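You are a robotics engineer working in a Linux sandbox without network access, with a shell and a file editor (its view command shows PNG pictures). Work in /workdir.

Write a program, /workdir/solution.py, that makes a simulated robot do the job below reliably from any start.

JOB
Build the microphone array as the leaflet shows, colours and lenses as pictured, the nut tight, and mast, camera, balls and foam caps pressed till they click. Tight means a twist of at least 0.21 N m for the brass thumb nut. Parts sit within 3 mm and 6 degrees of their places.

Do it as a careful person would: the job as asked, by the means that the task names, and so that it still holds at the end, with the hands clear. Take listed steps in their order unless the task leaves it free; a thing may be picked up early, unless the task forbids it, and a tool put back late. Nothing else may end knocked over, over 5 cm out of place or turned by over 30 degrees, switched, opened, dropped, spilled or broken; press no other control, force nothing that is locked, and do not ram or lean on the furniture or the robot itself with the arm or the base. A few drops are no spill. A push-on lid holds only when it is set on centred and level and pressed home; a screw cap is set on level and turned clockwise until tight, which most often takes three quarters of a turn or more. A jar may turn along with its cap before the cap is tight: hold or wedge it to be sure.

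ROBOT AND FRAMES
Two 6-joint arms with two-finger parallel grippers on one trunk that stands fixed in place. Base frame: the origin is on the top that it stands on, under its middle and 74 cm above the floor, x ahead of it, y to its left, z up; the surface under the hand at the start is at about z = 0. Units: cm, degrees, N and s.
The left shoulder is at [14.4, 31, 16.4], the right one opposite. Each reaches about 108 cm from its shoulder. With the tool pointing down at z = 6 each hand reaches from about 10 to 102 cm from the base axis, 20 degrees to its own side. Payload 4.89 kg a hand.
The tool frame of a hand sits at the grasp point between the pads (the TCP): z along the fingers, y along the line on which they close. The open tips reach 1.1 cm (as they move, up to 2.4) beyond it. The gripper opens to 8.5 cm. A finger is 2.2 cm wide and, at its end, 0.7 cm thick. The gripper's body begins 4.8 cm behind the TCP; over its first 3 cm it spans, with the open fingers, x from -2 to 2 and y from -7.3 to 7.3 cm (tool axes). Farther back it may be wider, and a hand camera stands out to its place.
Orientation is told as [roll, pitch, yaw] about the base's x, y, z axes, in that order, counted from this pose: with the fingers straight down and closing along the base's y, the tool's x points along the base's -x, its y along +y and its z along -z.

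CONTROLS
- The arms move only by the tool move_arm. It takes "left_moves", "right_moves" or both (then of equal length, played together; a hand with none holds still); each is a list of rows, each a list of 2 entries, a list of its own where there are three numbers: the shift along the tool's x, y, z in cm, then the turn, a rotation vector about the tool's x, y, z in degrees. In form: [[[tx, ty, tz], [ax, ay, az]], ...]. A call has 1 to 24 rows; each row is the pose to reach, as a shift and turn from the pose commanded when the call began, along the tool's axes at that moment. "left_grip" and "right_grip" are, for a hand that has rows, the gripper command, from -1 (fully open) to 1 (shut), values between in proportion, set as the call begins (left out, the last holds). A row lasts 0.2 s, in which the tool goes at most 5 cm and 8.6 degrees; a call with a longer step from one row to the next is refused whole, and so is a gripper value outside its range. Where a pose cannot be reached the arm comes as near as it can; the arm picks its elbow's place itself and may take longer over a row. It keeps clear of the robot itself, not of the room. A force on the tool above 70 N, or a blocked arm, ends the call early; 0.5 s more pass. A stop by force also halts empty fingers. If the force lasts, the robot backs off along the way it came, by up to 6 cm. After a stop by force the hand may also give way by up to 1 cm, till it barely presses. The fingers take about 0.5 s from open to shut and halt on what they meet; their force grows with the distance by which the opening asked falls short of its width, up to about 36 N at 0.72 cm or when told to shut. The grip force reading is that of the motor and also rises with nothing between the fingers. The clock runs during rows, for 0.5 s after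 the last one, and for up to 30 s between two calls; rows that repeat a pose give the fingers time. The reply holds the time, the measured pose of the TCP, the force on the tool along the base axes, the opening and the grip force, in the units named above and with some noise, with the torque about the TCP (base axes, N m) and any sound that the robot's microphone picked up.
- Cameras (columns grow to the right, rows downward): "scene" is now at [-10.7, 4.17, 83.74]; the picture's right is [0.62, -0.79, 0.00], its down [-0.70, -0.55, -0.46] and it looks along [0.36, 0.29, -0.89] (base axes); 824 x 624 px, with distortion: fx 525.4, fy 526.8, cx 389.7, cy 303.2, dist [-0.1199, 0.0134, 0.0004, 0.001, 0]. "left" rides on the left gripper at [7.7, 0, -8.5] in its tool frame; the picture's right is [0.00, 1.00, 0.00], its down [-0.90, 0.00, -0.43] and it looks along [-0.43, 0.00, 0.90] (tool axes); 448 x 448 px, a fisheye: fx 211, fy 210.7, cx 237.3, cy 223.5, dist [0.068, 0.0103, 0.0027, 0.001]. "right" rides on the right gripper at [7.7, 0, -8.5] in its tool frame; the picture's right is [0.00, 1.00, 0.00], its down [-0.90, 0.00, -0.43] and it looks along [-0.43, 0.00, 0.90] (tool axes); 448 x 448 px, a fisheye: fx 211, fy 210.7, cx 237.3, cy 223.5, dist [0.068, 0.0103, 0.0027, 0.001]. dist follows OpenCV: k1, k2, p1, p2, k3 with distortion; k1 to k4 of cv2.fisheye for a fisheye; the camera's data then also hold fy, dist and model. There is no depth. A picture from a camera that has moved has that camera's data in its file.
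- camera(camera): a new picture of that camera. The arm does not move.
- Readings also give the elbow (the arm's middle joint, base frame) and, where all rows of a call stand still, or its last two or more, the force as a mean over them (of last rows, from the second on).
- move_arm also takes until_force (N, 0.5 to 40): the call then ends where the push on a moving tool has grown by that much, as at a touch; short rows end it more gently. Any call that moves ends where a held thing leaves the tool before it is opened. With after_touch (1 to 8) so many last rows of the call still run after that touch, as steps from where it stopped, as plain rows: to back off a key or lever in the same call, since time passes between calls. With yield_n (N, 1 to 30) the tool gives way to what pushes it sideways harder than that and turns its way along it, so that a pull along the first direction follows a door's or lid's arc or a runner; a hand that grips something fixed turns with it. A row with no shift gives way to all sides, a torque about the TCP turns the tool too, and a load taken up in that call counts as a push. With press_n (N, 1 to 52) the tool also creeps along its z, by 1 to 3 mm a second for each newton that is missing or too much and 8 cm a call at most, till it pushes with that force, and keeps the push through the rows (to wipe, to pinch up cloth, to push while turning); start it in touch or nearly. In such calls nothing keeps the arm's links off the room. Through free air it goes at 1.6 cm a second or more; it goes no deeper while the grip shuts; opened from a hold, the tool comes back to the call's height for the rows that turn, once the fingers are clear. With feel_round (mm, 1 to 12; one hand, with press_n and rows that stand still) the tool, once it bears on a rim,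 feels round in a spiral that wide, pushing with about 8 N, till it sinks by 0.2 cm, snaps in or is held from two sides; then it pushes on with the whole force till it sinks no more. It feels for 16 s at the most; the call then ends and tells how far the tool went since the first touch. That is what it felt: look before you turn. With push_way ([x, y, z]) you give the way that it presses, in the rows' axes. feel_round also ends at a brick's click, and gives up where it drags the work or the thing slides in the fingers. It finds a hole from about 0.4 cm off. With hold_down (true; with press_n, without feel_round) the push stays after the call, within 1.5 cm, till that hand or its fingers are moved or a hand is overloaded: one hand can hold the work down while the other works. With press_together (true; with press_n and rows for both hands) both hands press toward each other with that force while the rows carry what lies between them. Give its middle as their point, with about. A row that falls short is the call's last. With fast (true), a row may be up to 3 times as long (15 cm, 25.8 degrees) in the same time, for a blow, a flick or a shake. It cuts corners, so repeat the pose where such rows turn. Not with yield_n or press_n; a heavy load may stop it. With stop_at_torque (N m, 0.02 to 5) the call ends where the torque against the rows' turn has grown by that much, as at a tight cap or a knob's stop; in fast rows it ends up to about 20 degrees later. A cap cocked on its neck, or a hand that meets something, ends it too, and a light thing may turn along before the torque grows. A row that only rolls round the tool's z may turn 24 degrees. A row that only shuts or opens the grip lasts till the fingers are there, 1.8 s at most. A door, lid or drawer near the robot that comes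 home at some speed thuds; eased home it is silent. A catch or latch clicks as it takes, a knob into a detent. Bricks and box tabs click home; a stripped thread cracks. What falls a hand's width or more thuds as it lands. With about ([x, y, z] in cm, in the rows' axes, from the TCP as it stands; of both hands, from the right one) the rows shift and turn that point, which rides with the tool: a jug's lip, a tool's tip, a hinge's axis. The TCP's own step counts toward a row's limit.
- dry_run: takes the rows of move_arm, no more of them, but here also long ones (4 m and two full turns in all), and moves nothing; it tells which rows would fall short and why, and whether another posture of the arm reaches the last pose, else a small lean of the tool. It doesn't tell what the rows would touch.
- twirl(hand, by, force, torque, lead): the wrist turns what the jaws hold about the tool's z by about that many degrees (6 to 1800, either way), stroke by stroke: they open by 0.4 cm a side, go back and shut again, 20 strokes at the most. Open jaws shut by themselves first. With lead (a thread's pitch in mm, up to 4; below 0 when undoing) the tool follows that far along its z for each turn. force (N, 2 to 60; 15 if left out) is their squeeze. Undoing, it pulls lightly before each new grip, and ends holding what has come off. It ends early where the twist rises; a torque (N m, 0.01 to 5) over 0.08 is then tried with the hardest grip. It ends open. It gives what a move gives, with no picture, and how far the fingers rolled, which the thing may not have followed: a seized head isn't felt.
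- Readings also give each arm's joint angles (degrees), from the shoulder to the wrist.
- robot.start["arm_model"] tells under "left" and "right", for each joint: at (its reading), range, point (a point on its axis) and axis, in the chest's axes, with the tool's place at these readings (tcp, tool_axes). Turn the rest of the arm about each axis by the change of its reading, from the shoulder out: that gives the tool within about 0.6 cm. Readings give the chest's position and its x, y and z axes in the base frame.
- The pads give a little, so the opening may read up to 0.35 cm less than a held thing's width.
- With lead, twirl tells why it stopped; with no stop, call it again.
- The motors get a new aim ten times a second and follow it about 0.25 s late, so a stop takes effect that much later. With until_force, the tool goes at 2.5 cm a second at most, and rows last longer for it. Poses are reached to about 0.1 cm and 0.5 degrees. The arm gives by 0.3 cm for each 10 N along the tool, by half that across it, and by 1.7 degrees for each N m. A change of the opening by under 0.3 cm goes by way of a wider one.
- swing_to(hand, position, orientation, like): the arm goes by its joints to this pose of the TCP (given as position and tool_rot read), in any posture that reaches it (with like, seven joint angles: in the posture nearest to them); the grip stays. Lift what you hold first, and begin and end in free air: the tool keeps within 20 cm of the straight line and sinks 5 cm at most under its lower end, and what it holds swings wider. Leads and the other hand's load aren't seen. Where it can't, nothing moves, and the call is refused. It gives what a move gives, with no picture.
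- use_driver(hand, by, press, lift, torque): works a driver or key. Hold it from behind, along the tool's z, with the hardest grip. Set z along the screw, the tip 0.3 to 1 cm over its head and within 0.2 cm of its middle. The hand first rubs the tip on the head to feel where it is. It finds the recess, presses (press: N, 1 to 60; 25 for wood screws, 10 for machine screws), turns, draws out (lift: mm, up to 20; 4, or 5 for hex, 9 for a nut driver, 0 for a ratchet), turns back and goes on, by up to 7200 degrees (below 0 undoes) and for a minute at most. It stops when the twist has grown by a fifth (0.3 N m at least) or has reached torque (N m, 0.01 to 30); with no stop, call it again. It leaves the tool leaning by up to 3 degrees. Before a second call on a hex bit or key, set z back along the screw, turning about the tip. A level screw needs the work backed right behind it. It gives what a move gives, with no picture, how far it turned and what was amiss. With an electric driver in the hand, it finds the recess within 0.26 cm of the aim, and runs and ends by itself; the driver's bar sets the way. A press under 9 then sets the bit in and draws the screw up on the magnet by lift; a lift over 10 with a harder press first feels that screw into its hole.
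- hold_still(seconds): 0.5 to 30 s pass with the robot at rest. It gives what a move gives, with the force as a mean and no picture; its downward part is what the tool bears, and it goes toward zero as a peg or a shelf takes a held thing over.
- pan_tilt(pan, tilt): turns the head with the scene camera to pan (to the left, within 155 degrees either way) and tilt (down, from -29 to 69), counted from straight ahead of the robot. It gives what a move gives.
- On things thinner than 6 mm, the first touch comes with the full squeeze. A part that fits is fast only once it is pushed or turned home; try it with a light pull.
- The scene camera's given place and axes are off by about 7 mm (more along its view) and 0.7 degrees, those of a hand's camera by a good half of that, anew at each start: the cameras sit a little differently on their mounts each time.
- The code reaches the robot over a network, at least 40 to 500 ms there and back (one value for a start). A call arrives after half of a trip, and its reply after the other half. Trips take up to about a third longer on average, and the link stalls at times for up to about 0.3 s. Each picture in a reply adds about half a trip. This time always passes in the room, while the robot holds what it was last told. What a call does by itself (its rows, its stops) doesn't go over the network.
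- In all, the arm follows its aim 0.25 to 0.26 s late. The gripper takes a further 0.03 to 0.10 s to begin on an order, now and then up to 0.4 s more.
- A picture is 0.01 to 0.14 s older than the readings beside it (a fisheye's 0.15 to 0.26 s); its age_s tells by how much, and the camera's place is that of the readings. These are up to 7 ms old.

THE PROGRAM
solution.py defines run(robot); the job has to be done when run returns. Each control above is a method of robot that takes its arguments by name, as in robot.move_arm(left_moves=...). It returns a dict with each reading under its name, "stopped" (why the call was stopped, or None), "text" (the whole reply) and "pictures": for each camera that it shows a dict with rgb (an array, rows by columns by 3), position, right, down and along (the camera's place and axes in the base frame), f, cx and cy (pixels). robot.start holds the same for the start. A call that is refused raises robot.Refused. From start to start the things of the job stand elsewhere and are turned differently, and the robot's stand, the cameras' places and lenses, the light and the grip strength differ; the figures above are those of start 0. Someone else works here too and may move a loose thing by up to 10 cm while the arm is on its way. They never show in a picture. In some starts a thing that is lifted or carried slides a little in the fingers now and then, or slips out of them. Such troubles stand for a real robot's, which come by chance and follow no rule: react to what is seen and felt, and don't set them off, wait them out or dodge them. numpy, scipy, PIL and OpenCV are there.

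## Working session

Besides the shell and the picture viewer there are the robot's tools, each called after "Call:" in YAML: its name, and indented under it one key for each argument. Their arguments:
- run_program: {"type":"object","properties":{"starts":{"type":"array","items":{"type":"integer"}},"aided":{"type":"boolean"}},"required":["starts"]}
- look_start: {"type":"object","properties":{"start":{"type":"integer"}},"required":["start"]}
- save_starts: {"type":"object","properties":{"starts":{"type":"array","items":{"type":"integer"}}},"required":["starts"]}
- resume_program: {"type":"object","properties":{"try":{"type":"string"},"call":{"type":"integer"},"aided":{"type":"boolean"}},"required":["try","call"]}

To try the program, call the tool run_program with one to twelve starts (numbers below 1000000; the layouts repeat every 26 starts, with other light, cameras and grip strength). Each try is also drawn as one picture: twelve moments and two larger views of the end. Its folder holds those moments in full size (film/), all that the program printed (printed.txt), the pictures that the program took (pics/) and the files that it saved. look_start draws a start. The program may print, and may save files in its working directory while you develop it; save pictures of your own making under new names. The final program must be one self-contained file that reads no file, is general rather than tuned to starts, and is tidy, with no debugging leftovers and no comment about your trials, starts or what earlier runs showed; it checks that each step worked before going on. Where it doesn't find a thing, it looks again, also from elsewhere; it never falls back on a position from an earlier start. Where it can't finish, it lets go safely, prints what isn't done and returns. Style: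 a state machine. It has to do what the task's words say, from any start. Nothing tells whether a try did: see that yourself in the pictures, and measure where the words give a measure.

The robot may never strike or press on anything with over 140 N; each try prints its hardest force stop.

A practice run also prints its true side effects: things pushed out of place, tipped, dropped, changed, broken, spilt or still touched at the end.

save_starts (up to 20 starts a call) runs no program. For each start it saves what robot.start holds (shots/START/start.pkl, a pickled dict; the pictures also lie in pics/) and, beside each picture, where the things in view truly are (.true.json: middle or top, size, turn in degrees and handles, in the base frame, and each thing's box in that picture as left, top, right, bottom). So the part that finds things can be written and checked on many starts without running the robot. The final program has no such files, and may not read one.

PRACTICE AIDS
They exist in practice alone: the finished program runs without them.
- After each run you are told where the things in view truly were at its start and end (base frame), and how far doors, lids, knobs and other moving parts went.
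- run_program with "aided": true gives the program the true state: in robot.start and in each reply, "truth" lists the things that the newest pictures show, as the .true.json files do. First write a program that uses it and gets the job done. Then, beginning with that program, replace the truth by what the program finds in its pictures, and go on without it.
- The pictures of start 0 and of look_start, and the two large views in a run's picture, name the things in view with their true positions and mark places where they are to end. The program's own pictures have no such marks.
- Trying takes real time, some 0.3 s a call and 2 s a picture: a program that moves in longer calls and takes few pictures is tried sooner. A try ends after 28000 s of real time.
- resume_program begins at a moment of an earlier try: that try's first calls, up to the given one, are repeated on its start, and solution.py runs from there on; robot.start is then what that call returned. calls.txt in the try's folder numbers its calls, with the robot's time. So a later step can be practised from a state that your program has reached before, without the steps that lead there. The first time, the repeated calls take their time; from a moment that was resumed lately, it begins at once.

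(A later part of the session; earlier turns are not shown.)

```bash
cd /workdir && ls src dev && wc -l src/*.py && cat src/50_build.py
```

```text
dev:
arm.py
cal0.py
cal1.py
dbg.py
dbg_old.py
e1.py
e10.py
e11.py
e12.py
e13.py
e14.py
e15.py
e16.py
e2.py
e3.py
e4.py
e5.py
e6.py
e7.py
e8.py
e9.py
ed.py
hop.py
layouts.py
leaf0.png
leaf1.png
leaf10.png
leaf2.png
leaf3.png
leaf4.png
leaf5.png
leaf6.png
leaf7.png
leaf8.png
leaf9.png
lib.py
m0.npy
mounts.pkl
probe1.py
scenes.pkl
show.py
sim.py
slides.pkl
snap.py
t1.py
t10.py
t11.py
t12.py
t13.py
t14.py
t15.py
t16.py
t17.py
t18.py
t19.py
t2.py
t20.py
t21.py
t3.py
t30.py
t31.py
t32.py
t33.py
t34.py
t35.py
t4.py
t5.py
t6.py
t7.py
t8.py
t9.py
trial.py
use.py
x0_left.npy
x0_right.npy

src:
00_head.py
10_vision.py
20_calib.py
30_shapes.py
32_kinds.py
35_scene.py
40_arm.py
45_plan.py
50_build.py
   12 src/00_head.py
  471 src/10_vision.py
   74 src/20_calib.py
   35 src/30_shapes.py
   91 src/32_kinds.py
  273 src/35_scene.py
  194 src/40_arm.py
  221 src/45_plan.py
  564 src/50_build.py
 1935 total
# ---------------------------------------------------------------- the job

OVERHEAD = 36.0
PARKS = {
    "left": (pointing_down((-2, 86, 48), 130), pointing_down((12, 8, 64), -55)),
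    "right": (pointing_down((30, -55, 48), 0),),
}
OVERVIEWS = {"left": ((34, 62, 20), (32, 42, 170)), "right": ((46, -8, 0), (46, -12, 170))}
SURVEYS = {
    "left": ((32, 62, 20), (32, 79, 0), (28, 74, 160), (22, 76, 90), (12, 78, 60), (20, 76, -40)),
    "right": ((48, 6, 0), (34, 0, 0), (22, 4, 30), (32, 18, 0), (22, 20, 100), (20, 26, 160), (31, 34, 0), (28, 38, -80)),
}
CALIBRATION = ((4, 0, 24, 0), (-2, 0, 14, -90), (-4, 2, 16, 110), (4, 3, 12, 20))
MOST_TROUBLES, MOST_GRIPS, MOST_SEARCHES, MOST_STATES = 10, 10, 4, 900
TWIST, PITCH = 0.3, 0.125


class Builder:
    """The state machine: each state is a method that does one thing and returns the next state."""

    def __init__(self, robot):
        readings = dict(robot.start)
        self.robot = robot
        self.left, self.right = Arm(robot, "left", readings), Arm(robot, "right", readings)
        self.scene = Scene(self.left.pillar + self.right.pillar + HEAD_PILLAR)
        self.steps, self.arm, self.station = list(STEPS), self.right, None
        self.part = self.grip = self.hold = self.seat = None
        self.relay, self.work_lost, self.left_undone = False, False, []
        self.begin_step()

    def begin_step(self):
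        self.troubles = self.searches = self.gripped = self.misses = 0
        self.failed, self.lost_at = [], None

    def run(self):
        state = self.get_bearings
        for _ in range(MOST_STATES):
            try:
                state = state()
            except (Trouble, self.robot.Refused) as trouble:
                print(f"{state.__name__}: {trouble}")
                self.troubles += 1
                state = self.recover if self.troubles < MOST_TROUBLES else None
            if state is None:
                break
        self.finish()

    # ------------------------------------------------------------ getting about

    @property
    def step(self):
        return self.steps[0]

    def other(self, arm):
        return self.left if arm is self.right else self.right

    def nearer_arm(self, part):
        return self.left if part.middle[1] > self.left.shoulder[1] + 6 else self.right

    def surroundings(self, arm, without=None, other_pose=None):
        other = self.other(arm)
        return Surroundings(arm, self.scene.blocks(without), other, other_pose or other.pose)

    def load(self, arm):
        """Points of the held part in the tool frame."""
        if self.hold is None or arm is not self.arm:
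            return None
        hull = self.part.kind.shape.hull
        return self.hold.apply(hull[:: 1 + len(hull) // 250])

    def travel(self, arm, goal, opening=None, onward=()):
        """Go to a pose by a clear way, if there is one and the poses onward can be reached from there."""
        heavy = self.hold is not None and self.part.kind.name == "base"
        widest = max(arm.opening, opening or 0)
        legs = self.surroundings(arm).route(goal, widest, self.load(arm), 1.6 if heavy else 4.2)
        if legs is None or not arm.can_follow([pose for leg in legs for pose in leg], onward):
            return False
        for leg in legs:
            arm.follow(leg, opening)
        return True

    def park(self, arm, goal):
        """Move an arm out of the other's way, over the front of the robot if the way there is long."""
        if np.linalg.norm(arm.pose.p - goal.p) < 2 or self.travel(arm, goal):
            return
        for side in (0, -20, 20):
            between = pointing_down(arm.shoulder + 38 * heading(side + 25 * arm.sign) + 28 * UP, 25 * arm.sign)
            if self.travel(arm, between) and self.travel(arm, goal):
                return
        raise Trouble(f"the {arm.side} arm finds no way to stand aside")

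    def park_for(self, arm):
        """Where the other arm waits while this one works; the base lies close under the left shoulder."""
        parks = PARKS[self.other(arm).side]
        return parks[0] if self.scene.named("base", "fitted") else parks[-1]

    def take_over(self, arm):
        """Make an arm the working one, with the other out of its way."""
        if arm is self.arm and np.linalg.norm(self.other(arm).pose.p - self.park_for(arm).p) > 2:
            self.park(arm, PARKS[arm.side][0])
        self.park(self.other(arm), self.park_for(arm))
        self.arm = arm

    def view_from(self, arm, place, yaw):
        """Take a picture from a place, or from near it if there is no room; a list of one view or none."""
        for rise, swing in itertools.product((0, 6, 12), (0, 45, -45, 90, -90, 180)):
            goal = pointing_down(np.add(place, rise * UP), yaw + swing)
            if self.surroundings(arm).gaps(goal, FULL_OPENING).min() > 2.5 and self.travel(arm, goal, FULL_OPENING):
                return [arm.look()]
        return []

    def views_round(self, place, spread, height, swing=0):
        """Pictures of a place from three sides, with the camera at a distance to the side of it."""
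        yaws = np.array([0, 120, -120]) + self.arm.posture(self.arm.pose).swivel + swing
        stands = [([*(place + (8 - spread) * heading(yaw))[:2], height], yaw) for yaw in yaws]
        return [view for stand in stands for view in self.view_from(self.arm, *stand)]

    def survey(self, arm):
        self.take_over(arm)
        return [view for x, y, yaw in SURVEYS[arm.side] for view in self.view_from(arm, (x, y, 22), yaw)]

    def free_spots(self, reach, arms):
        """Spots with bare table round them that the arms reach with ease."""
        spots, bare = self.scene.free_table
        roomy = [(spot, room) for spot, room in zip(spots, bare) if room > reach and in_work_area(spot)]
        return [
            (spot, room)
            for spot, room in roomy
            if all(28 < arm.posture(pointing_down(spot + z * UP)).stretch < 72 for arm in arms for z in (3, 16))
        ]

    # ------------------------------------------------------------ looking round

    def get_bearings(self):
        """From above everything, find the leaflet and a free spot to build on."""
        views, arms = [], (self.left, self.right)
        self.scene.leaflet = [Block(Pose([52, 40, 14]), (22, 35, 14))]
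        for arm in arms:
            arm.rise(max(0, OVERHEAD - arm.pose.p[2]))
        for arm in reversed(arms):
            for x, y, yaw in OVERVIEWS[arm.side]:
                views += self.view_from(arm, (x - 2 * self.troubles, y, OVERHEAD), yaw + 25 * self.troubles)
            self.park(self.right, PARKS["right"][0])
        self.arm = self.left
        if not views or not self.scene.find_leaflet(views):
            raise Trouble("the leaflet was not seen")
        self.scene.chart_table(views)
        spots = self.free_spots(9.0, arms)
        if not spots:
            raise Trouble("no room to build was seen")
        self.station = standing(max(spots, key=lambda spot: spot[1])[0])
        self.scene.fence_off(self.station.p)
        return self.take_stock

    def take_stock(self):
        """Measure how each hand camera sits, then find all parts."""
        views = []
        for arm in (self.left, self.right):
            seen = self.survey(arm) if arm is self.left else []
            self.take_over(arm)
            close = []
            for x, y, z, yaw in CALIBRATION:
                close += self.view_from(arm, self.station.p + [x, y, z], yaw + 30 * self.troubles)
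            mounting, misfit = calibrate(close, arm.mounting) if len(close) > 2 else (None, np.inf)
            if misfit > 0.06:
                raise Trouble(f"the {arm.side} camera could not be calibrated")
            arm.mounting = mounting
            for view in seen:
                view.remount(mounting)
            views += seen + close + (self.survey(arm) if arm is self.right else [])
        high = [view for view in views if view.eye[2] > 28]
        self.scene.find_leaflet(high)
        self.scene.review(high)
        self.scene.chart_table(high)
        return self.choose_station

    def choose_station(self):
        """Choose the spot for the base at which the arms have most room for all the steps."""
        base = next(iter(self.scene.named("base", "loose")), None)
        room = Room([WALL, *HEAD_PILLAR, *self.scene.blocks(base)])
        work = set()
        for step in STEPS:
            grasp = step.seat.p + (KIT[step.name].pinch + CROSS_HEIGHT * (step.frame == "cross")) * UP
            work |= {(self.nearer_arm(part), tuple(grasp)) for part in self.scene.named(step.name, "loose")}

        def merit(station):
            tools = [(arm, pointing_down(station.apply(grasp))) for arm, grasp in work]
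            balls = [np.r_[arm.posture(tool).balls(), tool.apply(HAND_BALLS[3:7, :3])] for arm, tool in tools]
            elbow_room = min((room.gaps(points, LINK_RADIUS).min() for points in balls), default=0)
            return 2 * min(elbow_room, 3) + room.gaps(station.apply(PLATE_RIM), 1.5).min() - 0.05 * station.p[0]

        stations = [standing(spot, -90) for spot, _ in self.free_spots(8.4, (self.left, self.right))]
        stations = [station for station in stations if room.gaps(station.p[None] + UP, 9.0).min() > 0]
        if not stations:
            raise Trouble("no room to build was seen")
        self.station = max(stations, key=merit)
        self.begin_step()
        return self.choose

    def search(self):
        """Look for the part that is due: round the place where it was last known, then everywhere."""
        self.searches += 1
        if self.searches > MOST_SEARCHES:
            print(f"search: no {self.step.name} can be found or reached")
            return None
        if self.searches > 1:
            self.scene.fallen.add(KIT[self.step.name])
        if self.lost_at is not None and self.searches < 3:
            views = self.views_round(self.lost_at, *((7, 20, 0), (16, 20, 60))[self.searches - 1])
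        else:
            views = self.survey(self.arm) + self.survey(self.other(self.arm))
        if views:
            self.scene.review(views)
        return self.search if KIT[self.step.name] in self.scene.lacking() and self.searches < 2 else self.choose

    def find_work(self):
        """Find what is built so far anew, by its topmost flat part."""
        guide = (self.scene.named("cross", "fitted") or self.scene.named("base", "fitted"))[0]
        views = self.views_round(guide.pose.p, 5, 18 + guide.top, 40 * self.troubles)
        rest, room = Pose(guide.pose.p * UP), Room(self.scene.pillars)
        found = sightings(Chart(views), guide.kind, rest, room) if views else []
        if not found:
            raise Trouble(f"the {guide.kind.name} was not found")
        self.move_work(max(found, key=lambda sighting: sighting[0])[1].pose * guide.pose.inverse())
        self.work_lost = False
        return self.choose

    def move_work(self, change):
        self.station = change * self.station
        for part in self.scene.parts:
            if part.state == "fitted":
                part.pose = change * part.pose

    # ------------------------------------------------------------ taking a part

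    def seats(self):
        """The poses in which the part that is due fits on its seat."""
        step = self.step
        frame = self.station if step.frame == "station" else self.scene.named(step.frame, "fitted")[0].pose
        yaws = range(0, 360, {0: 15, 90: 90}.get(KIT[step.name].period, 360))
        return [frame * step.seat * standing((0, 0, 0), yaw) for yaw in yaws]

    def stopovers(self, hold):
        """Poses on free table nearby in which the part may be put down for a new grip."""
        part, kind = self.part, self.part.kind
        rests = [kind.resting()]
        if part.pose.tilt > 135:
            rests = [kind.resting(90, side - bearing(hold.R[1])) for side in (-90, 90)]
        turned = [standing((0, 0, 0), yaw) * rest for rest in rests for yaw in range(0, 360, 30)]
        extents = [np.abs(rest.apply(kind.shape.hull)[:, :2]).max() + 0.8 for rest in turned]
        outline = kind.shape.hull[:: 1 + len(kind.shape.hull) // 60]
        room, surroundings = Room(self.scene.blocks(part)), self.surroundings(self.arm, part)
        near = (self.arm.pose if self.hold else part.pose).p
        spots, found = [], []
        for spot, bare in sorted(self.free_spots(min(extents), [self.arm]), key=lambda spot: np.linalg.norm(spot[0] - near)):
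            retake = pointing_down(spot + 3 * UP, self.arm.posture(pointing_down(spot)).swivel)
            crowded = room.gaps(spot[None] + UP, 5.0).min() < 3 or surroundings.gaps(retake, 5.0).min() < 2.5
            if crowded or any(np.linalg.norm(spot - other) < 6 for other in spots):
                continue
            poses = [rest.shifted(spot) for rest, extent in zip(turned, extents) if extent < bare]
            poses = [pose for pose in poses if room.gaps(pose.apply(outline)).min() > 2]
            spots, found = spots + [spot] * bool(poses), found + poses
            if len(spots) == 3:
                break
        return found

    def placings(self, hold, width, relay):
        surroundings, opening = self.surroundings(self.arm, self.part), min(FULL_OPENING, width + 1.0)
        if relay and self.step.name != "base":
            return placings(self.stopovers(hold), hold, opening, surroundings, None, MOST_LEAN)
        most_lean = {"nut": 1.5, "cross": 15}.get(self.step.name, MOST_LEAN)
        return placings(self.seats(), hold, opening, surroundings, self.station.p, most_lean)

    def choose(self):
        """Choose the part and the arm for the step that is due."""
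        if not self.steps:
            return None
        if self.work_lost:
            return self.find_work
        if self.gripped >= MOST_GRIPS:
            print(f"choose: the {self.step.name} has been taken too often")
            return None
        options = []
        for leans in (LEANS[:1], LEANS):
            for part, arm in itertools.product(self.scene.named(self.step.name, "loose"), (self.left, self.right)):
                found = grips(part, self.surroundings(arm, part, self.park_for(arm)), leans)
                penalty = 1.5 * (arm is not self.nearer_arm(part)) + 4 * self.failed.count((part, arm))
                options += [(grip.cost + penalty, part, arm) for grip in found[:1]]
            if options and min(option[0] for option in options) < 1.0:
                break
        if not options:
            return self.search
        _, self.part, arm = min(options, key=lambda option: option[0])
        self.take_over(arm)
        return self.approach

    def hover(self, grip):
        """The pose over a grip at which the fingertips are well above the part."""
        entry = grip.way_in[0]
        tips = entry.apply([0, 0, tip_reach(grip.opening)])[2]
        return entry.shifted(max(self.part.top + 2.6 - tips, 4.0 if self.part.kind.shape.reach > 15 else 0) * UP)

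    def approach(self):
        """Go over the part with the best grip that also lets it be put in place."""
        arm, part = self.arm, self.part
        surroundings = self.surroundings(arm, part)
        found = grips(part, surroundings, LEANS[:1])
        if not found or found[0].cost > 0.8 or self.troubles:
            found = grips(part, surroundings, LEANS)
        reachable = functools.cache(lambda grip: arm.can_reach(grip.way_in))
        for self.relay in (False, True):
            for grip in filter(reachable, (grip for grip in found[:80] if self.relay or not grip.makeshift)):
                fits = self.placings(grip.tool.inverse() * part.pose, grip.width, self.relay)
                if fits and self.travel(arm, self.hover(grip), grip.opening, grip.way_in):
                    self.grip = grip
                    return self.sight
        self.failed.append((part, arm))
        raise Trouble(f"there is no way to take the {part.kind.name}")

    def sight(self):
        """Look at the part from close by and correct the grip; plan anew if things have moved."""
        arm, part, kind = self.arm, self.part, self.part.kind
        view, known = arm.look(), set(self.scene.parts)
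        fit = fit_shape([view], kind.shape, part.pose, part.free, 0.5, 6)
        seen = Part(kind, fit.pose)
        if fit.support < 0.52 - 0.17 * seen.likeness(view) or not seen.shows_in(view):
            self.lose(part.middle)
            raise Trouble(f"the {kind.name} is not where it was")
        change = fit.pose * part.pose.inverse()
        part.pose = fit.pose
        self.scene.review([view])
        self.grip.tool = change * self.grip.tool
        if set(self.scene.parts) != known or self.surroundings(arm, part).gaps(self.grip.tool, self.grip.opening).min() < 0:
            raise Trouble(f"things near the {kind.name} have moved")
        return self.take

    def lose(self, place):
        """Forget the part in hand or in view; it is to be looked for round a place."""
        self.scene.parts.remove(self.part)
        if self.gripped:
            self.scene.fallen.add(self.part.kind)
        self.hold, self.lost_at, self.searches = None, place, 0

    def take(self):
        """Come down, close the fingers and measure how the part sits in them."""
        arm, part, grip, kind = self.arm, self.part, self.grip, self.part.kind
        self.gripped += 1
        arm.align(self.hover(grip), 0.2)
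        met = any(arm.go(pose, 0.5, until_force=6) for pose in grip.way_in)
        if not met:
            arm.align(grip.tool, 0.15)
            arm.set_opening(0)
        if met or not -0.6 < arm.opening - grip.width < 0.35:
            arm.set_opening(grip.opening)
            self.lose(part.middle)
            raise Trouble(f"the fingers did not get hold of the {kind.name}")
        view, level = arm.look(), standing(grip.tool.p, grip.tool.yaw)
        squeezed = (level.inverse() * arm.pose).p[1] * level.R[:, 1]
        part.pose = part.pose.nudged(np.r_[squeezed, wrap(arm.pose.yaw - level.yaw) * UP])
        if kind.name == "camera" and part.upright and grip.width == kind.width:
            part.pose = face_forward([view], part.pose)
        fit = fit_shape([view], kind.shape, part.pose, (0,), 0.25, basis=level.R)
        self.hold = arm.pose.inverse() * (fit.pose if fit.support > 0.4 else part.pose)
        part.state = "held"
        return self.lift

    # ------------------------------------------------------------ putting it in place

    def over(self, seat, height):
        return (seat * self.hold.inverse()).shifted(height * UP)

    def lift(self):
        arm, name = self.arm, self.step.name
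        if name == "base":
            arm.rise(1.2, 0.3)
            arm.follow(self.surroundings(arm).way_up(4.0, arm.opening, self.load(arm)))
        elif "microphone" in name:
            arm.rise(4.0, 0.8)
        else:
            arm.go(self.grip.way_in[0], 0.8)
        return self.carry

    def carry(self):
        """Bring the part over its seat, above all that is built so far, or else over free table."""
        arm, step = self.arm, self.step
        built = max((part.top for part in self.scene.parts if part.state == "fitted"), default=0)
        for self.relay in (self.relay, True):
            for _, seat in self.placings(self.hold, self.grip.width, self.relay)[:8]:
                height = 2.2 if self.relay else max(step.entry + 2.0, built + 0.8 - seat.p[2])
                if self.travel(arm, self.over(seat, height), onward=[self.over(seat, 0)]):
                    self.seat = seat
                    return self.set_down if self.relay or step.name == "base" else self.aim
        raise Trouble(f"there is no way to bring the {step.name}")

    def set_down(self):
        """Stand the part on the table and let go of it."""
        arm, part = self.arm, self.part
        self.lower()
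        facing_unknown = part.kind.name == "camera" and not part.upright
        part.pose = Pose([*(arm.pose * self.hold).p[:2], self.seat.p[2]], self.seat.R)
        self.let_go()
        if facing_unknown:
            self.lose(part.middle)
            return self.search
        fit = fit_shape([arm.look()], part.kind.shape, part.pose, part.free, 0.6, 4)
        if fit.support < 0.45:
            self.lose(part.middle)
            raise Trouble(f"the {part.kind.name} does not stand where it was put")
        part.pose = fit.pose
        return self.next_step if part.kind.name == "base" else self.choose

    def lower(self):
        """Go straight down until the table bears the held part."""
        arm = self.arm
        height = (arm.pose * self.hold).apply(self.part.kind.shape.hull)[:, 2].min()
        if self.part.kind.name != "base":
            arm.go(arm.pose.shifted(-(height + 1.5) * UP), 0.2, until_force=3)
            return
        arm.rise(-height, 0.3)
        for _ in range(8):
            arm.rest()
            if arm.force[2] > -2:
                break
            arm.rise(min(-0.15, 0.03 * arm.force[2]), 0.15)

    def let_go(self):
        arm, part = self.arm, self.part
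        if arm.force[2] > 3:
            arm.rise(0.03 * (arm.force[2] - 2), 0.2)
        arm.set_opening(min(FULL_OPENING, self.grip.width + 1.0))
        self.hold, part.state = None, "loose"
        tips = arm.pose.apply([0, 0, tip_reach(arm.opening)])[2]
        arm.rise(max(part.top + 2.2 - tips, 3.0), 1.0)

    def screens(self, without):
        shown = [(part.kind.shape, part.pose) for part in self.scene.parts if part.state == "fitted" and part is not without]
        return shown + ([(self.part.kind.shape, self.arm.pose * self.hold)] if self.hold else [])

    def measure_hold(self, view):
        """Find out how the part has slid in the fingers; the wide cross may also have tipped."""
        arm, kind = self.arm, self.part.kind
        held, free = arm.pose * self.hold, (0,)
        pinch = standing(held.apply(kind.pinch * UP), arm.pose.yaw)
        if kind.name == "cross":
            tipped = (pinch * Pose(axes=turn([0, angle, 0])) * pinch.inverse() * held for angle in sorted(range(-72, 73, 3), key=abs))
            held, free = max(tipped, key=lambda pose: Part(kind, pose).likeness(view)), (0, 4)
        fit = fit_shape([view], kind.shape, held, free, 0.5, 3, basis=pinch.R)
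        self.hold = arm.pose.inverse() * (fit.pose if fit.support > 0.4 else held)

    def aim(self):
        """Measure where the part and its seat are now."""
        arm, step = self.arm, self.step
        view, guide = arm.look(), self.scene.named(step.guide, "fitted")[0]
        self.measure_hold(view)
        if (arm.pose * self.hold).tilt > 7:
            raise Trouble(f"the {step.name} has tipped in the fingers")
        free = SLIDE if step.guide == "mast" else SLIDE_TURN
        fit = fit_shape([view], guide.kind.shape, guide.pose, free, 0.4, 3, self.screens(guide))
        if fit.support < 0.4 or not Part(guide.kind, fit.pose).shows_in(view):
            self.work_lost = True
            raise Trouble(f"the {step.guide} is not where it was")
        change = fit.pose * guide.pose.inverse()
        self.move_work(change)
        self.seat = change * self.seat
        return self.insert

    def height(self):
        return (self.arm.pose * self.hold).p[2] - self.seat.p[2]

    def seated(self):
        return any("snap" in sound for sound in self.arm.sounds) if self.step.clicks else -0.48 < self.height() < 0.25

    def insert(self):
        """Push the part straight down onto its seat; feel round for the way in if it catches on a rim."""
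        arm, step = self.arm, self.step
        arm.sounds.clear()
        if not arm.go(self.over(self.seat, step.entry + 0.5), 0.5, until_force=4):
            arm.align(self.over(self.seat, step.entry + 0.5))
            arm.go(self.over(self.seat, -0.7), 0.15, until_force=4 if step.name == "nut" else 7)
        sag = self.height() - step.entry
        if 0.3 < sag < 1.3 and not self.misses:
            self.hold = arm.pose.inverse() * (arm.pose * self.hold).shifted(-sag * UP)
        elif not self.seated() and 0.2 < self.height() < step.entry + 0.5:
            arm.press(9, feel_round=5)
        if not self.seated() and self.height() < max(0.4, step.entry - 0.2):
            arm.press(12 if step.frame == "cross" else 20, yield_n=2)
        if self.seated():
            return self.tighten if step.name == "nut" else self.release
        self.misses += 1
        if self.misses % 2 == 0:
            raise Trouble(f"the {step.name} stopped {self.height():.2f} cm over its seat")
        arm.rise(step.entry + 2.0 - self.height(), 0.4)
        return self.aim

    def tighten(self):
        """Screw the nut down until the twist has risen; a nut that locks too early is taken off again."""
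        arm, axis, turned = self.arm, self.arm.pose.p[:2], 0.0
        for _ in range(7):
            reply = arm.call("twirl", hand=arm.side, by=720, force=15, lead=10 * PITCH, torque=TWIST)
            turned += abs(reply["fingers rolled"])
            if "torque asked" in (reply["stopped"] or ""):
                break
            arm.align(pointing_down([*axis, arm.pose.p[2]], arm.pose.yaw), 0.1)
        else:
            self.left_undone.append("tightening the nut")
        if turned * PITCH / 360 < THREAD - 0.25:
            arm.call("twirl", hand=arm.side, by=-min(1800, turned + 360), force=15, lead=-10 * PITCH)
            arm.set_opening(0)
            raise Trouble("the nut locked before it was down")
        self.seat = self.seat.shifted(-THREAD * UP)
        return self.release

    def release(self):
        """Let go, draw back and see that the part stays on its seat."""
        part = self.part
        part.pose = self.seat
        self.let_go()
        fit = fit_shape([self.arm.look()], part.kind.shape, part.pose, SLIDE, 0.25, 0, self.screens(part))
        if fit.support < 0.35:
            self.lose(part.middle)
            raise Trouble(f"the {part.kind.name} is not on its seat")
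        return self.next_step

    def next_step(self):
        self.part.state = "fitted"
        self.steps.pop(0)
        self.begin_step()
        return self.choose

    # ------------------------------------------------------------ trouble and the end

    def recover(self):
        """Get clear, then go on from what is still known."""
        arm = self.arm
        if self.hold is not None and arm.opening < self.grip.width - 0.7:
            self.lose(arm.pose.p)
        if self.hold is not None:
            if self.seat is not None and np.linalg.norm(((arm.pose * self.hold).p - self.seat.p)[:2]) < 1.5:
                arm.rise(max(0, self.step.entry + 2.0 - self.height()), 0.4)
            self.relay = True
            return self.carry
        arm.rise(np.clip(14 - arm.pose.p[2], 0, 6), 1.0)
        if not self.scene.parts:
            return self.get_bearings if self.station is None else self.take_stock
        return self.search if self.lost_at is not None and not self.searches else self.choose

    def finish(self):
        """Put down what is still held, take the hands away and tell what is not done."""
        try:
            if self.hold is not None:
                self.lower()
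                self.part.pose = self.arm.pose * self.hold
                self.let_go()
            for arm in (self.arm, self.other(self.arm)):
                self.park(arm, PARKS[arm.side][0])
        except (Trouble, self.robot.Refused) as trouble:
            print(f"finish: {trouble}")
        self.left_undone += [f"fitting the {step.name}" for step in self.steps]
        if self.left_undone:
            print("Not done:", ", ".join(self.left_undone))


def run(robot):
    Builder(robot).run()
```

```bash
cd /workdir && cat src/00_head.py src/10_vision.py
```

```text
"""Builds the microphone array of the leaflet with two arms and their hand cameras."""

import dataclasses
import functools
import heapq
import itertools

import cv2
import numpy as np
from scipy import ndimage, optimize
from scipy.spatial.transform import Rotation, Slerp

# ---------------------------------------------------------------- poses

DOWN = np.diag([-1.0, 1.0, -1.0])
UP = np.array([0.0, 0.0, 1.0])


def turn(vector):
    """Rotation matrix of a rotation vector in degrees."""
    return Rotation.from_rotvec(vector, degrees=True).as_matrix()


def wrap(angle, period=360.0):
    return (angle + period / 2) % period - period / 2


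def heading(angle):
    return np.array([np.cos(np.radians(angle)), np.sin(np.radians(angle)), 0.0])


def bearing(vector):
    return np.degrees(np.arctan2(vector[1], vector[0]))


def ramp(value, low, high):
    return np.clip((value - low) / (high - low), 0, 1)


def unit(vectors):
    return vectors / (np.linalg.norm(vectors, axis=-1, keepdims=True) + 1e-12)


class Pose:
    """A place in cm and a rotation matrix; a * b chains two poses."""

    def __init__(self, place=(0, 0, 0), axes=None):
        self.p = np.array(place, float)
        self.R = np.eye(3) if axes is None else np.array(axes, float)

    def __mul__(self, other):
        return Pose(self.p + self.R @ other.p, self.R @ other.R)

    def inverse(self):
        return Pose(-self.R.T @ self.p, self.R.T)

    def apply(self, points):
        return np.asarray(points, float) @ self.R.T + self.p

    def shifted(self, shift):
        return Pose(self.p + shift, self.R)

    def nudged(self, change):
        """Shifted by change[:3] and turned about its own place by change[3:], in outer axes."""
        return Pose(self.p + change[:3], turn(change[3:]) @ self.R)

    def gap(self, other):
        """The change that nudges this pose onto the other."""
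        return np.r_[other.p - self.p, Rotation.from_matrix(other.R @ self.R.T).as_rotvec(degrees=True)]

    @property
    def yaw(self):
        return np.degrees(np.arctan2(-self.R[0, 1], self.R[1, 1]))

    @property
    def tilt(self):
        return np.degrees(np.arccos(np.clip(self.R[2, 2], -1, 1)))


def standing(place, yaw=0.0):
    """Pose of an upright thing."""
    return Pose(place, turn([0, 0, yaw]))


def pointing_down(place, yaw=0.0, lean=0.0):
    """Pose of a tool with its fingers down; a positive lean, about the closing line, raises the camera's side."""
    return Pose(place, turn([0, 0, yaw]) @ turn([0, lean, 0]) @ DOWN)


def circle(radius, height, count=8, at=(0, 0)):
    return np.array([radius * heading(angle) + [*at, height] for angle in np.arange(count) * 360 / count])


def lattice(xs, ys, zs):
    return np.array(list(itertools.product(xs, ys, zs)), float)


def around(corners, step):
    """Points at most a step apart along a closed polygon."""
    sides = zip(corners, np.roll(corners, -1, axis=0))
    return np.concatenate([np.linspace(a, b, 1 + int(np.linalg.norm(b - a) / step), endpoint=False) for a, b in sides])


# ---------------------------------------------------------------- solids


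@dataclasses.dataclass
class Block:
    """Room that something takes up: a box, widened by a radius across its z axis."""

    pose: Pose
    half: tuple
    radius: float = 0.0

    def placed(self, pose):
        return Block(pose * self.pose, self.half, self.radius)


class Box:
    """A box between two heights, turned about the vertical."""

    def __init__(self, length, width, low, high, at=(0, 0), yaw=0.0):
        self.pose = standing((at[0], at[1], (low + high) / 2), yaw)
        self.half = np.array([length, width, high - low]) / 2
        self.blocks = [Block(self.pose, self.half)]

    def holds(self, points, margin=0.0):
        return (np.abs((points - self.pose.p) @ self.pose.R) < self.half + margin).all(-1)

    def creases(self, spacing):
        points, tangents = [], []
        for axis in range(3):
            count = max(2, int(round(2 * self.half[axis] / spacing)))
            for signs in itertools.product((-1, 1), repeat=2):
                line = np.tile(np.insert(np.array(signs, float), axis, 0), (count, 1))
                line[:, axis] = (np.arange(count) + 0.5) / count * 1.8 - 0.9
                points.append(self.pose.apply(line * self.half))
                tangents.append(np.tile(self.pose.R[:, axis], (count, 1)))
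        return np.concatenate(points), np.concatenate(tangents)

    def limbs(self, eye, spacing):
        return np.zeros((0, 3)), np.zeros((0, 3))


class RoundedBox(Box):
    """An unturned box whose edges are rounded, so that only its outline shows."""

    def __init__(self, length, width, low, high, rounding):
        super().__init__(length, width, low, high)
        self.rounding, self.core = rounding, self.half - rounding

    def holds(self, points, margin=0.0):
        beyond = np.maximum(np.abs(points - self.pose.p) - self.core, 0)
        return np.linalg.norm(beyond, axis=-1) < self.rounding + margin

    def creases(self, spacing):
        return np.zeros((0, 3)), np.zeros((0, 3))

    def limbs(self, eye, spacing):
        points, tangents = super().creases(spacing)
        spine = np.clip(points - self.pose.p, -self.core, self.core)
        outward = np.sign(spine) * (1 - np.abs(tangents))
        normals = unit(np.cross(tangents, eye - points))
        normals *= np.sign((normals * outward).sum(1, keepdims=True))
        grazed = (normals * outward > -0.05).all(1)
        return (self.pose.p + spine + self.rounding * normals)[grazed], tangents[grazed]


class Lathe:
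    """A solid of revolution from its (radius, height) corners, lowest first."""

    def __init__(self, corners, at=(0, 0)):
        self.radii, heights = np.array(corners, float).T
        self.heights = heights + 1e-4 * np.arange(len(heights))
        self.middle = np.array([at[0], at[1], 0.0])
        self.blocks = [
            Block(Pose([*at, (low + high) / 2]), (0, 0, (high - low) / 2), max(first, second))
            for (first, low), (second, high) in zip(corners, corners[1:])
            if high > low
        ]

    def holds(self, points, margin=0.0):
        x, y, z = np.moveaxis(points - self.middle, -1, 0)
        within = (z > self.heights[0] - margin) & (z < self.heights[-1] + margin)
        return within & (np.hypot(x, y) < np.interp(z, self.heights, self.radii) + margin)

    def creases(self, spacing):
        points, tangents = [], []
        for radius, height in zip(self.radii, self.heights):
            count = max(10, int(round(2 * np.pi * radius / spacing)))
            angle = (np.arange(count) + 0.5) * 2 * np.pi / count
            points.append(np.c_[radius * np.cos(angle), radius * np.sin(angle), np.full(count, height)])
            tangents.append(np.c_[-np.sin(angle), np.cos(angle), np.zeros(count)])
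        return np.concatenate(points) + self.middle, np.concatenate(tangents)

    def limbs(self, eye, spacing):
        x, y, z = eye - self.middle
        points, tangents = [np.zeros((0, 3))], [np.zeros((0, 3))]
        for r0, r1, h0, h1 in zip(self.radii, self.radii[1:], self.heights, self.heights[1:]):
            if h1 - h0 < 0.05:
                continue
            cosine = (r0 + (r1 - r0) / (h1 - h0) * (z - h0)) / (np.hypot(x, y) + 1e-9)
            if abs(cosine) >= 1:
                continue
            count = max(1, int(round((h1 - h0) / spacing)))
            for angle in np.arctan2(y, x) + np.array([-1, 1]) * np.arccos(cosine):
                low, high = (np.array([r * np.cos(angle), r * np.sin(angle), h]) for r, h in ((r0, h0), (r1, h1)))
                points.append(low + np.outer((np.arange(count) + 0.5) / count, high - low))
                tangents.append(np.tile(unit(high - low), (count, 1)))
        return np.concatenate(points) + self.middle, np.concatenate(tangents)


class Sphere:
    def __init__(self, radius, height):
        self.radius, self.middle = radius, np.array([0.0, 0.0, height])
        self.blocks = [Block(Pose(self.middle), (0, 0, radius), radius)]

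    def holds(self, points, margin=0.0):
        return np.linalg.norm(points - self.middle, axis=-1) < self.radius + margin

    def creases(self, spacing):
        return np.zeros((0, 3)), np.zeros((0, 3))

    def limbs(self, eye, spacing):
        way = eye - self.middle
        sine = self.radius / np.linalg.norm(way)
        first = unit(np.cross(way, [0.3, 0.5, 0.1]))
        second = np.cross(unit(way), first)
        angle = np.arange(0, 2 * np.pi, spacing / self.radius)[:, None]
        ring = np.cos(angle) * first + np.sin(angle) * second
        points = self.middle + self.radius * (sine * unit(way) + np.sqrt(1 - sine**2) * ring)
        return points, np.cross(unit(way), ring)


def rod(diameter, low, high, at=(0, 0)):
    return Lathe([(diameter / 2, low), (diameter / 2, high)], at)


class Shape:
    """Solids less holes, with the edges that an eye can see of them."""

    def __init__(self, solids, holes=(), spacing=0.2):
        self.solids, self.holes, self.spacing = solids, holes, spacing
        self.blocks = [block for solid in solids for block in solid.blocks]
        lines = [piece.creases(spacing) for piece in (*solids, *holes)]
        points, tangents = (np.concatenate(part) for part in zip(*lines))
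        outlines = [solid.limbs(eye, spacing)[0] for solid in solids for eye in 50 * np.eye(3)]
        self.hull = np.concatenate([points, *outlines])
        self.reach = np.linalg.norm(np.ptp(self.hull, axis=0))
        self.middle = (self.hull.min(0) + self.hull.max(0)) / 2
        first = unit(np.cross(tangents, [0.13, 0.29, 0.95]))
        second = np.cross(tangents, first)
        angle = np.linspace(0, 2 * np.pi, 24, endpoint=False)[:, None, None]
        filled = self.holds(points + 0.04 * (np.cos(angle) * first + np.sin(angle) * second)).mean(0)
        self.sharp = (filled > 0.1) & (filled < 0.9) & (np.abs(filled - 0.5) > 0.03)
        self.points, self.tangents = points, tangents

    def holds(self, points, margin=0.0):
        inside = np.zeros(points.shape[:-1], bool)
        for solid in self.solids:
            inside |= solid.holds(points, margin)
        for hole in self.holes:
            inside &= ~hole.holds(points, -margin + 1e-3)
        return inside

    def hides(self, points, eye, margin=-0.02):
        """Whether the shape lies between each point and the eye."""
        steps = np.geomspace(0.06, self.reach, 36)[:, None, None]
        return self.holds(points + steps * unit(eye - points), margin).any(0)

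    def edges(self, eye):
        lines = [(self.points[self.sharp], self.tangents[self.sharp])]
        lines += [solid.limbs(eye, self.spacing) for solid in self.solids]
        points, tangents = (np.concatenate(part) for part in zip(*lines))
        seen = ~self.hides(points, eye) & (np.abs((tangents * unit(eye - points)).sum(1)) < 0.97)
        return points[seen], tangents[seen]


# ---------------------------------------------------------------- the gripper and its camera

FULL_OPENING = 8.5
LENS = np.array([7.7, 0.0, -8.5])


def tip_reach(opening):
    """How far the fingertips stand beyond the TCP."""
    return np.sqrt(5.75**2 - (opening / 2 - 0.56) ** 2) - 3.3


def finger_blocks(opening):
    """Corners of convex blocks that enclose the fingers and their links, in the tool frame."""
    inner, tip = opening / 2, tip_reach(opening)
    blocks = []
    for side in (-1, 1):
        for half, outline in (
            (1.1, [(inner, tip), (inner + 0.7, tip), (inner + 1.3, tip - 3.3), (inner, tip - 3.8)]),
            (1.4, [(inner, tip - 3.6), (inner + 1.3, tip - 3.2), (inner + 3.2, tip - 4.8), (inner + 3.2, tip - 5.6)]),
            (2.0, [(inner, tip - 4.2), (inner + 1.3, tip - 4.2), (0.6, -8.0), (2.0, -8.0)]),
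            (1.4, [(inner + 2.0, tip - 5.0), (inner + 3.2, tip - 5.0), (7.0, -8.8), (5.0, -8.8)]),
        ):
            blocks.append(np.array([(x, side * y, z) for x in (-half, half) for y, z in outline]))
    return blocks


class View:
    """A picture of a hand camera, with the camera's pose corrected by its measured mounting."""

    def __init__(self, picture, mounting, tool, opening):
        axes = np.stack([picture["right"], picture["down"], picture["along"]], 1)
        self.told = Pose(picture["position"], Rotation.from_matrix(axes).as_matrix())
        self.tool, self.opening = tool, opening
        self.focal = np.array([picture["f"], picture["fy"]])
        self.centre = np.array([picture["cx"], picture["cy"]])
        self.bend = np.r_[1.0, picture["dist"]][::-1]
        self.rgb = cv2.GaussianBlur(np.asarray(picture["rgb"], np.uint8), (0, 0), 0.7)
        self.remount(mounting)

    def remount(self, mounting):
        self.camera = self.told * Pose().nudged(mounting)
        self.eye = self.camera.p
        self.__dict__.pop("clear", None)

    def project(self, points):
        local = (np.asarray(points, float) - self.eye) @ self.camera.R
        off_axis = np.hypot(local[..., 0], local[..., 1]) + 1e-9
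        angle = np.arctan2(off_axis, local[..., 2])
        scale = angle * np.polyval(self.bend, angle**2) / off_axis
        return local[..., :2] * scale[..., None] * self.focal + self.centre

    def rays(self, pixels):
        offset = (np.asarray(pixels, float) - self.centre) / self.focal
        bent = np.linalg.norm(offset, axis=-1, keepdims=True) + 1e-9
        angles = np.linspace(0, 1.6, 400)
        angle = np.interp(bent, angles * np.polyval(self.bend, angles**2), angles)
        return np.concatenate([offset / bent * np.sin(angle), np.cos(angle)], -1) @ self.camera.R.T

    def on_plane(self, pixels, height=0.0):
        rays = self.rays(pixels)
        return self.eye + rays * (height - self.eye[2]) / np.minimum(rays[..., 2:], -1e-3)

    @staticmethod
    def sample(image, pixels):
        """Values of an image of bytes, from zero to one, at a two-dimensional array of pixels; zero outside of it."""
        return cv2.remap(image, pixels.astype(np.float32), None, cv2.INTER_LINEAR) / np.float32(255)

    def clear(self):
        """White where the picture shows the room, black on the gripper and outside the lens."""
        mask = np.zeros(self.rgb.shape[:2], np.uint8)
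        cv2.circle(mask, tuple(int(c) for c in self.centre), int(1.12 * self.focal[0]), 255, -1)
        mask[int(self.project(self.tool.apply([2.0, 0, -5.2]))[1]) :] = 0
        for block in finger_blocks(self.opening):
            between = (block[:, None] + block[None]).reshape(-1, 3) / 2
            outline = cv2.convexHull(self.project(self.tool.apply(between)).round().astype(np.int32))
            cv2.fillConvexPoly(mask, outline, 0)
        return cv2.erode(mask, np.ones((5, 5), np.uint8), borderValue=0)

    def tones(self):
        """Images of how much each pixel looks like the table or like one of the parts' colours.

        Colours are counted from the table's own, which takes out the camera's cast and exposure.
        """
        logs = np.log(self.rgb + np.float32(6))
        light = logs.mean(-1)
        warm, green = logs[..., 0] - logs[..., 2], logs[..., 1] - (logs[..., 0] + logs[..., 2]) / 2
        usable = self.clear > 0
        table = usable & (warm > 0.25) & (warm < 1.1) & (light > np.percentile(light[usable], 95) - 0.7)
        if table.sum() < 500:
            table = usable
        light, warm, green = (x - np.median(x[table]) for x in (light, warm, green))
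        grey = ramp(np.maximum(np.abs(warm + 0.52) / 0.25, np.abs(green + 0.09) / 0.11), 1.2, 0.8)
        tones = {
            "wood": ramp(np.maximum(np.abs(warm - 0.03) / 0.27, np.abs(green) / 0.12), 1.2, 0.8) * ramp(light, -0.9, -0.7),
            "grey": grey,
            "pale": grey * ramp(light, -0.45, -0.2),
            "dark": grey * ramp(light, -0.2, -0.4),
            "black": grey * ramp(light, -0.7, -0.9),
            "unlit": ramp(light, -0.83, -0.93),
            "red": ramp(green, -0.14, -0.22) * ramp(warm, -0.15, 0.05),
            "yellow": ramp(green, 0.09, 0.16) * ramp(warm, 0.12, 0.28),
            "green": ramp(green, 0.08, 0.2) * ramp(warm, 0.0, -0.15),
            "blue": ramp(warm, -0.68, -0.85),
        }
        return {name: (255 * tone).astype(np.uint8) for name, tone in tones.items()}

    def tone_at(self, tone, points):
        return self.sample(self.tones[tone], self.project(points)[None])[0]

    def sees(self, points):
        return self.sample(self.clear, self.project(points)[None])[0] > 0.9


# ---------------------------------------------------------------- fitting shapes to pictures

SLIDE, SLIDE_TURN, ANY_WAY = (0, 1), (0, 1, 5), (0, 1, 2, 3, 4, 5)
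PROBE_STEP = 0.5


class Probes:
    """Contrast across a shape's edges in one view, and how each edge moves with the shape."""

    def __init__(self, view, shape, pose, span, screens=()):
        points, tangents = shape.edges(pose.inverse().apply(view.eye))
        points, tangents = pose.apply(points), tangents @ pose.R.T
        seen = view.sees(points) if len(points) else np.zeros(0, bool)
        for screen, place in screens:
            seen &= ~screen.hides(place.inverse().apply(points), place.inverse().apply(view.eye), 0.08)
        self.points, tangents = points[seen], tangents[seen]
        self.offsets = np.arange(-span, span + 0.01, PROBE_STEP)
        self.pixels = view.project(self.points)
        along = unit(view.project(self.points + 0.01 * tangents) - self.pixels)
        self.normals = along[:, ::-1] * [1, -1]
        moved = view.project(self.points + 0.01 * np.eye(3)[:, None]) - self.pixels
        by_shift = (moved * self.normals).sum(-1).T / 0.01
        self.rates = np.c_[by_shift, np.radians(np.cross(self.points - pose.p, by_shift))]
        self.contrast = np.zeros((0, len(self.offsets)))
        if len(self.points):
            stations = np.arange(-span - PROBE_STEP, span + PROBE_STEP + 0.01, PROBE_STEP)
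            line = self.pixels[:, None] + stations[:, None] * self.normals[:, None]
            colour = np.sqrt(sum(view.sample(view.rgb, line + s * along[:, None]) for s in (-1, 0, 1)) * 85 + 60)
            self.contrast = np.linalg.norm(colour[:, 2:] - colour[:, :-2], axis=-1) / (2 * PROBE_STEP)
            self.contrast *= view.sample(view.clear, line[:, 1:-1]) > 0.5

    def peaks(self):
        """Offset in pixels and strength of the edge nearest to each probe's middle."""
        level = self.contrast
        crest = (level[:, 1:-1] >= level[:, :-2]) & (level[:, 1:-1] > level[:, 2:])
        merit = crest * level[:, 1:-1] * np.exp(-((self.offsets[1:-1] / self.offsets[-1] * 1.5) ** 2))
        rows, best = np.arange(len(level)), merit.argmax(1) + 1
        before, top, after = (level[rows, best + step] for step in (-1, 0, 1))
        fine = np.clip(0.5 * (after - before) / np.maximum(2 * top - before - after, 1e-6), -0.5, 0.5)
        return self.offsets[best] + fine * PROBE_STEP, top * (merit.max(1) > 0)


@dataclasses.dataclass
class Fit:
    pose: Pose
    support: float
    count: int


def fit_shape(views, shape, pose, free, search=0.6, swing=0.0, screens=(), basis=None):
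    """Move a shape until its edges lie on those in the views.

    free lists the shifts (0 to 2) and turns (3 to 5) that may change, counted along basis.
    The first search covers that many cm and degrees. support is the share of edges that were met.
    """
    ways = np.kron(np.eye(2), np.eye(3) if basis is None else basis)[:, list(free)]
    if search:
        nearest = min(np.linalg.norm(view.eye - pose.p) for view in views)
        span = np.ceil(min(30, 240 * (1.5 * search + np.radians(swing) * shape.reach / 2) / nearest))
        probes = [Probes(view, shape, pose, span, screens) for view in views]
        contrast = np.concatenate([probe.contrast for probe in probes])
        if len(contrast) < 8:
            return Fit(pose, 0.0, 0)
        contrast = ndimage.gaussian_filter1d(np.tanh(contrast / 0.8), 1.0, axis=1)
        rates = np.concatenate([probe.rates for probe in probes]) @ ways
        limits = [search if index < 3 else swing for index in free]
        levels = max(3, min(25, int(6000 ** (1 / max(1, np.count_nonzero(limits))))) | 1)
        grid = np.array(list(itertools.product(*(np.linspace(-1, 1, levels) * l if l else [0] for l in limits))))
        pick = np.arange(0, len(rates), 1 + len(rates) // 500)
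        column = np.clip(np.rint((grid @ rates[pick].T + span) / PROBE_STEP), 0, contrast.shape[1] - 1).astype(int)
        pose = pose.nudged(ways @ grid[contrast[pick, column].sum(1).argmax()])
    support, count = 0.0, 0
    for span, scatter in ((3.5, 1.5), (2.5, 0.9), (2.0, 0.7), (2.0, 0.7)):
        probes = [Probes(view, shape, pose, span, screens) for view in views]
        count = sum(len(probe.points) for probe in probes)
        if count < 8:
            return Fit(pose, 0.0, count)
        offsets, strength = (np.concatenate(part) for part in zip(*(p.peaks() for p in probes if len(p.points))))
        rates = np.concatenate([probe.rates for probe in probes]) @ ways
        stiffness = np.diag([4.0 if index < 3 else 0.02 for index in free])
        change = np.zeros(len(free))
        for _ in range(5):
            miss = offsets - rates @ change
            weight = np.tanh(strength / 0.6) ** 2 / (1 + (miss / scatter) ** 2) ** 2
            change = np.linalg.solve((rates.T * weight) @ rates + stiffness, (rates.T * weight) @ offsets)
        pose = pose.nudged(ways @ change)
        support = float(np.mean((strength > 0.15) & (np.abs(miss) < 1.0)))
    return Fit(pose, support, count)
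```

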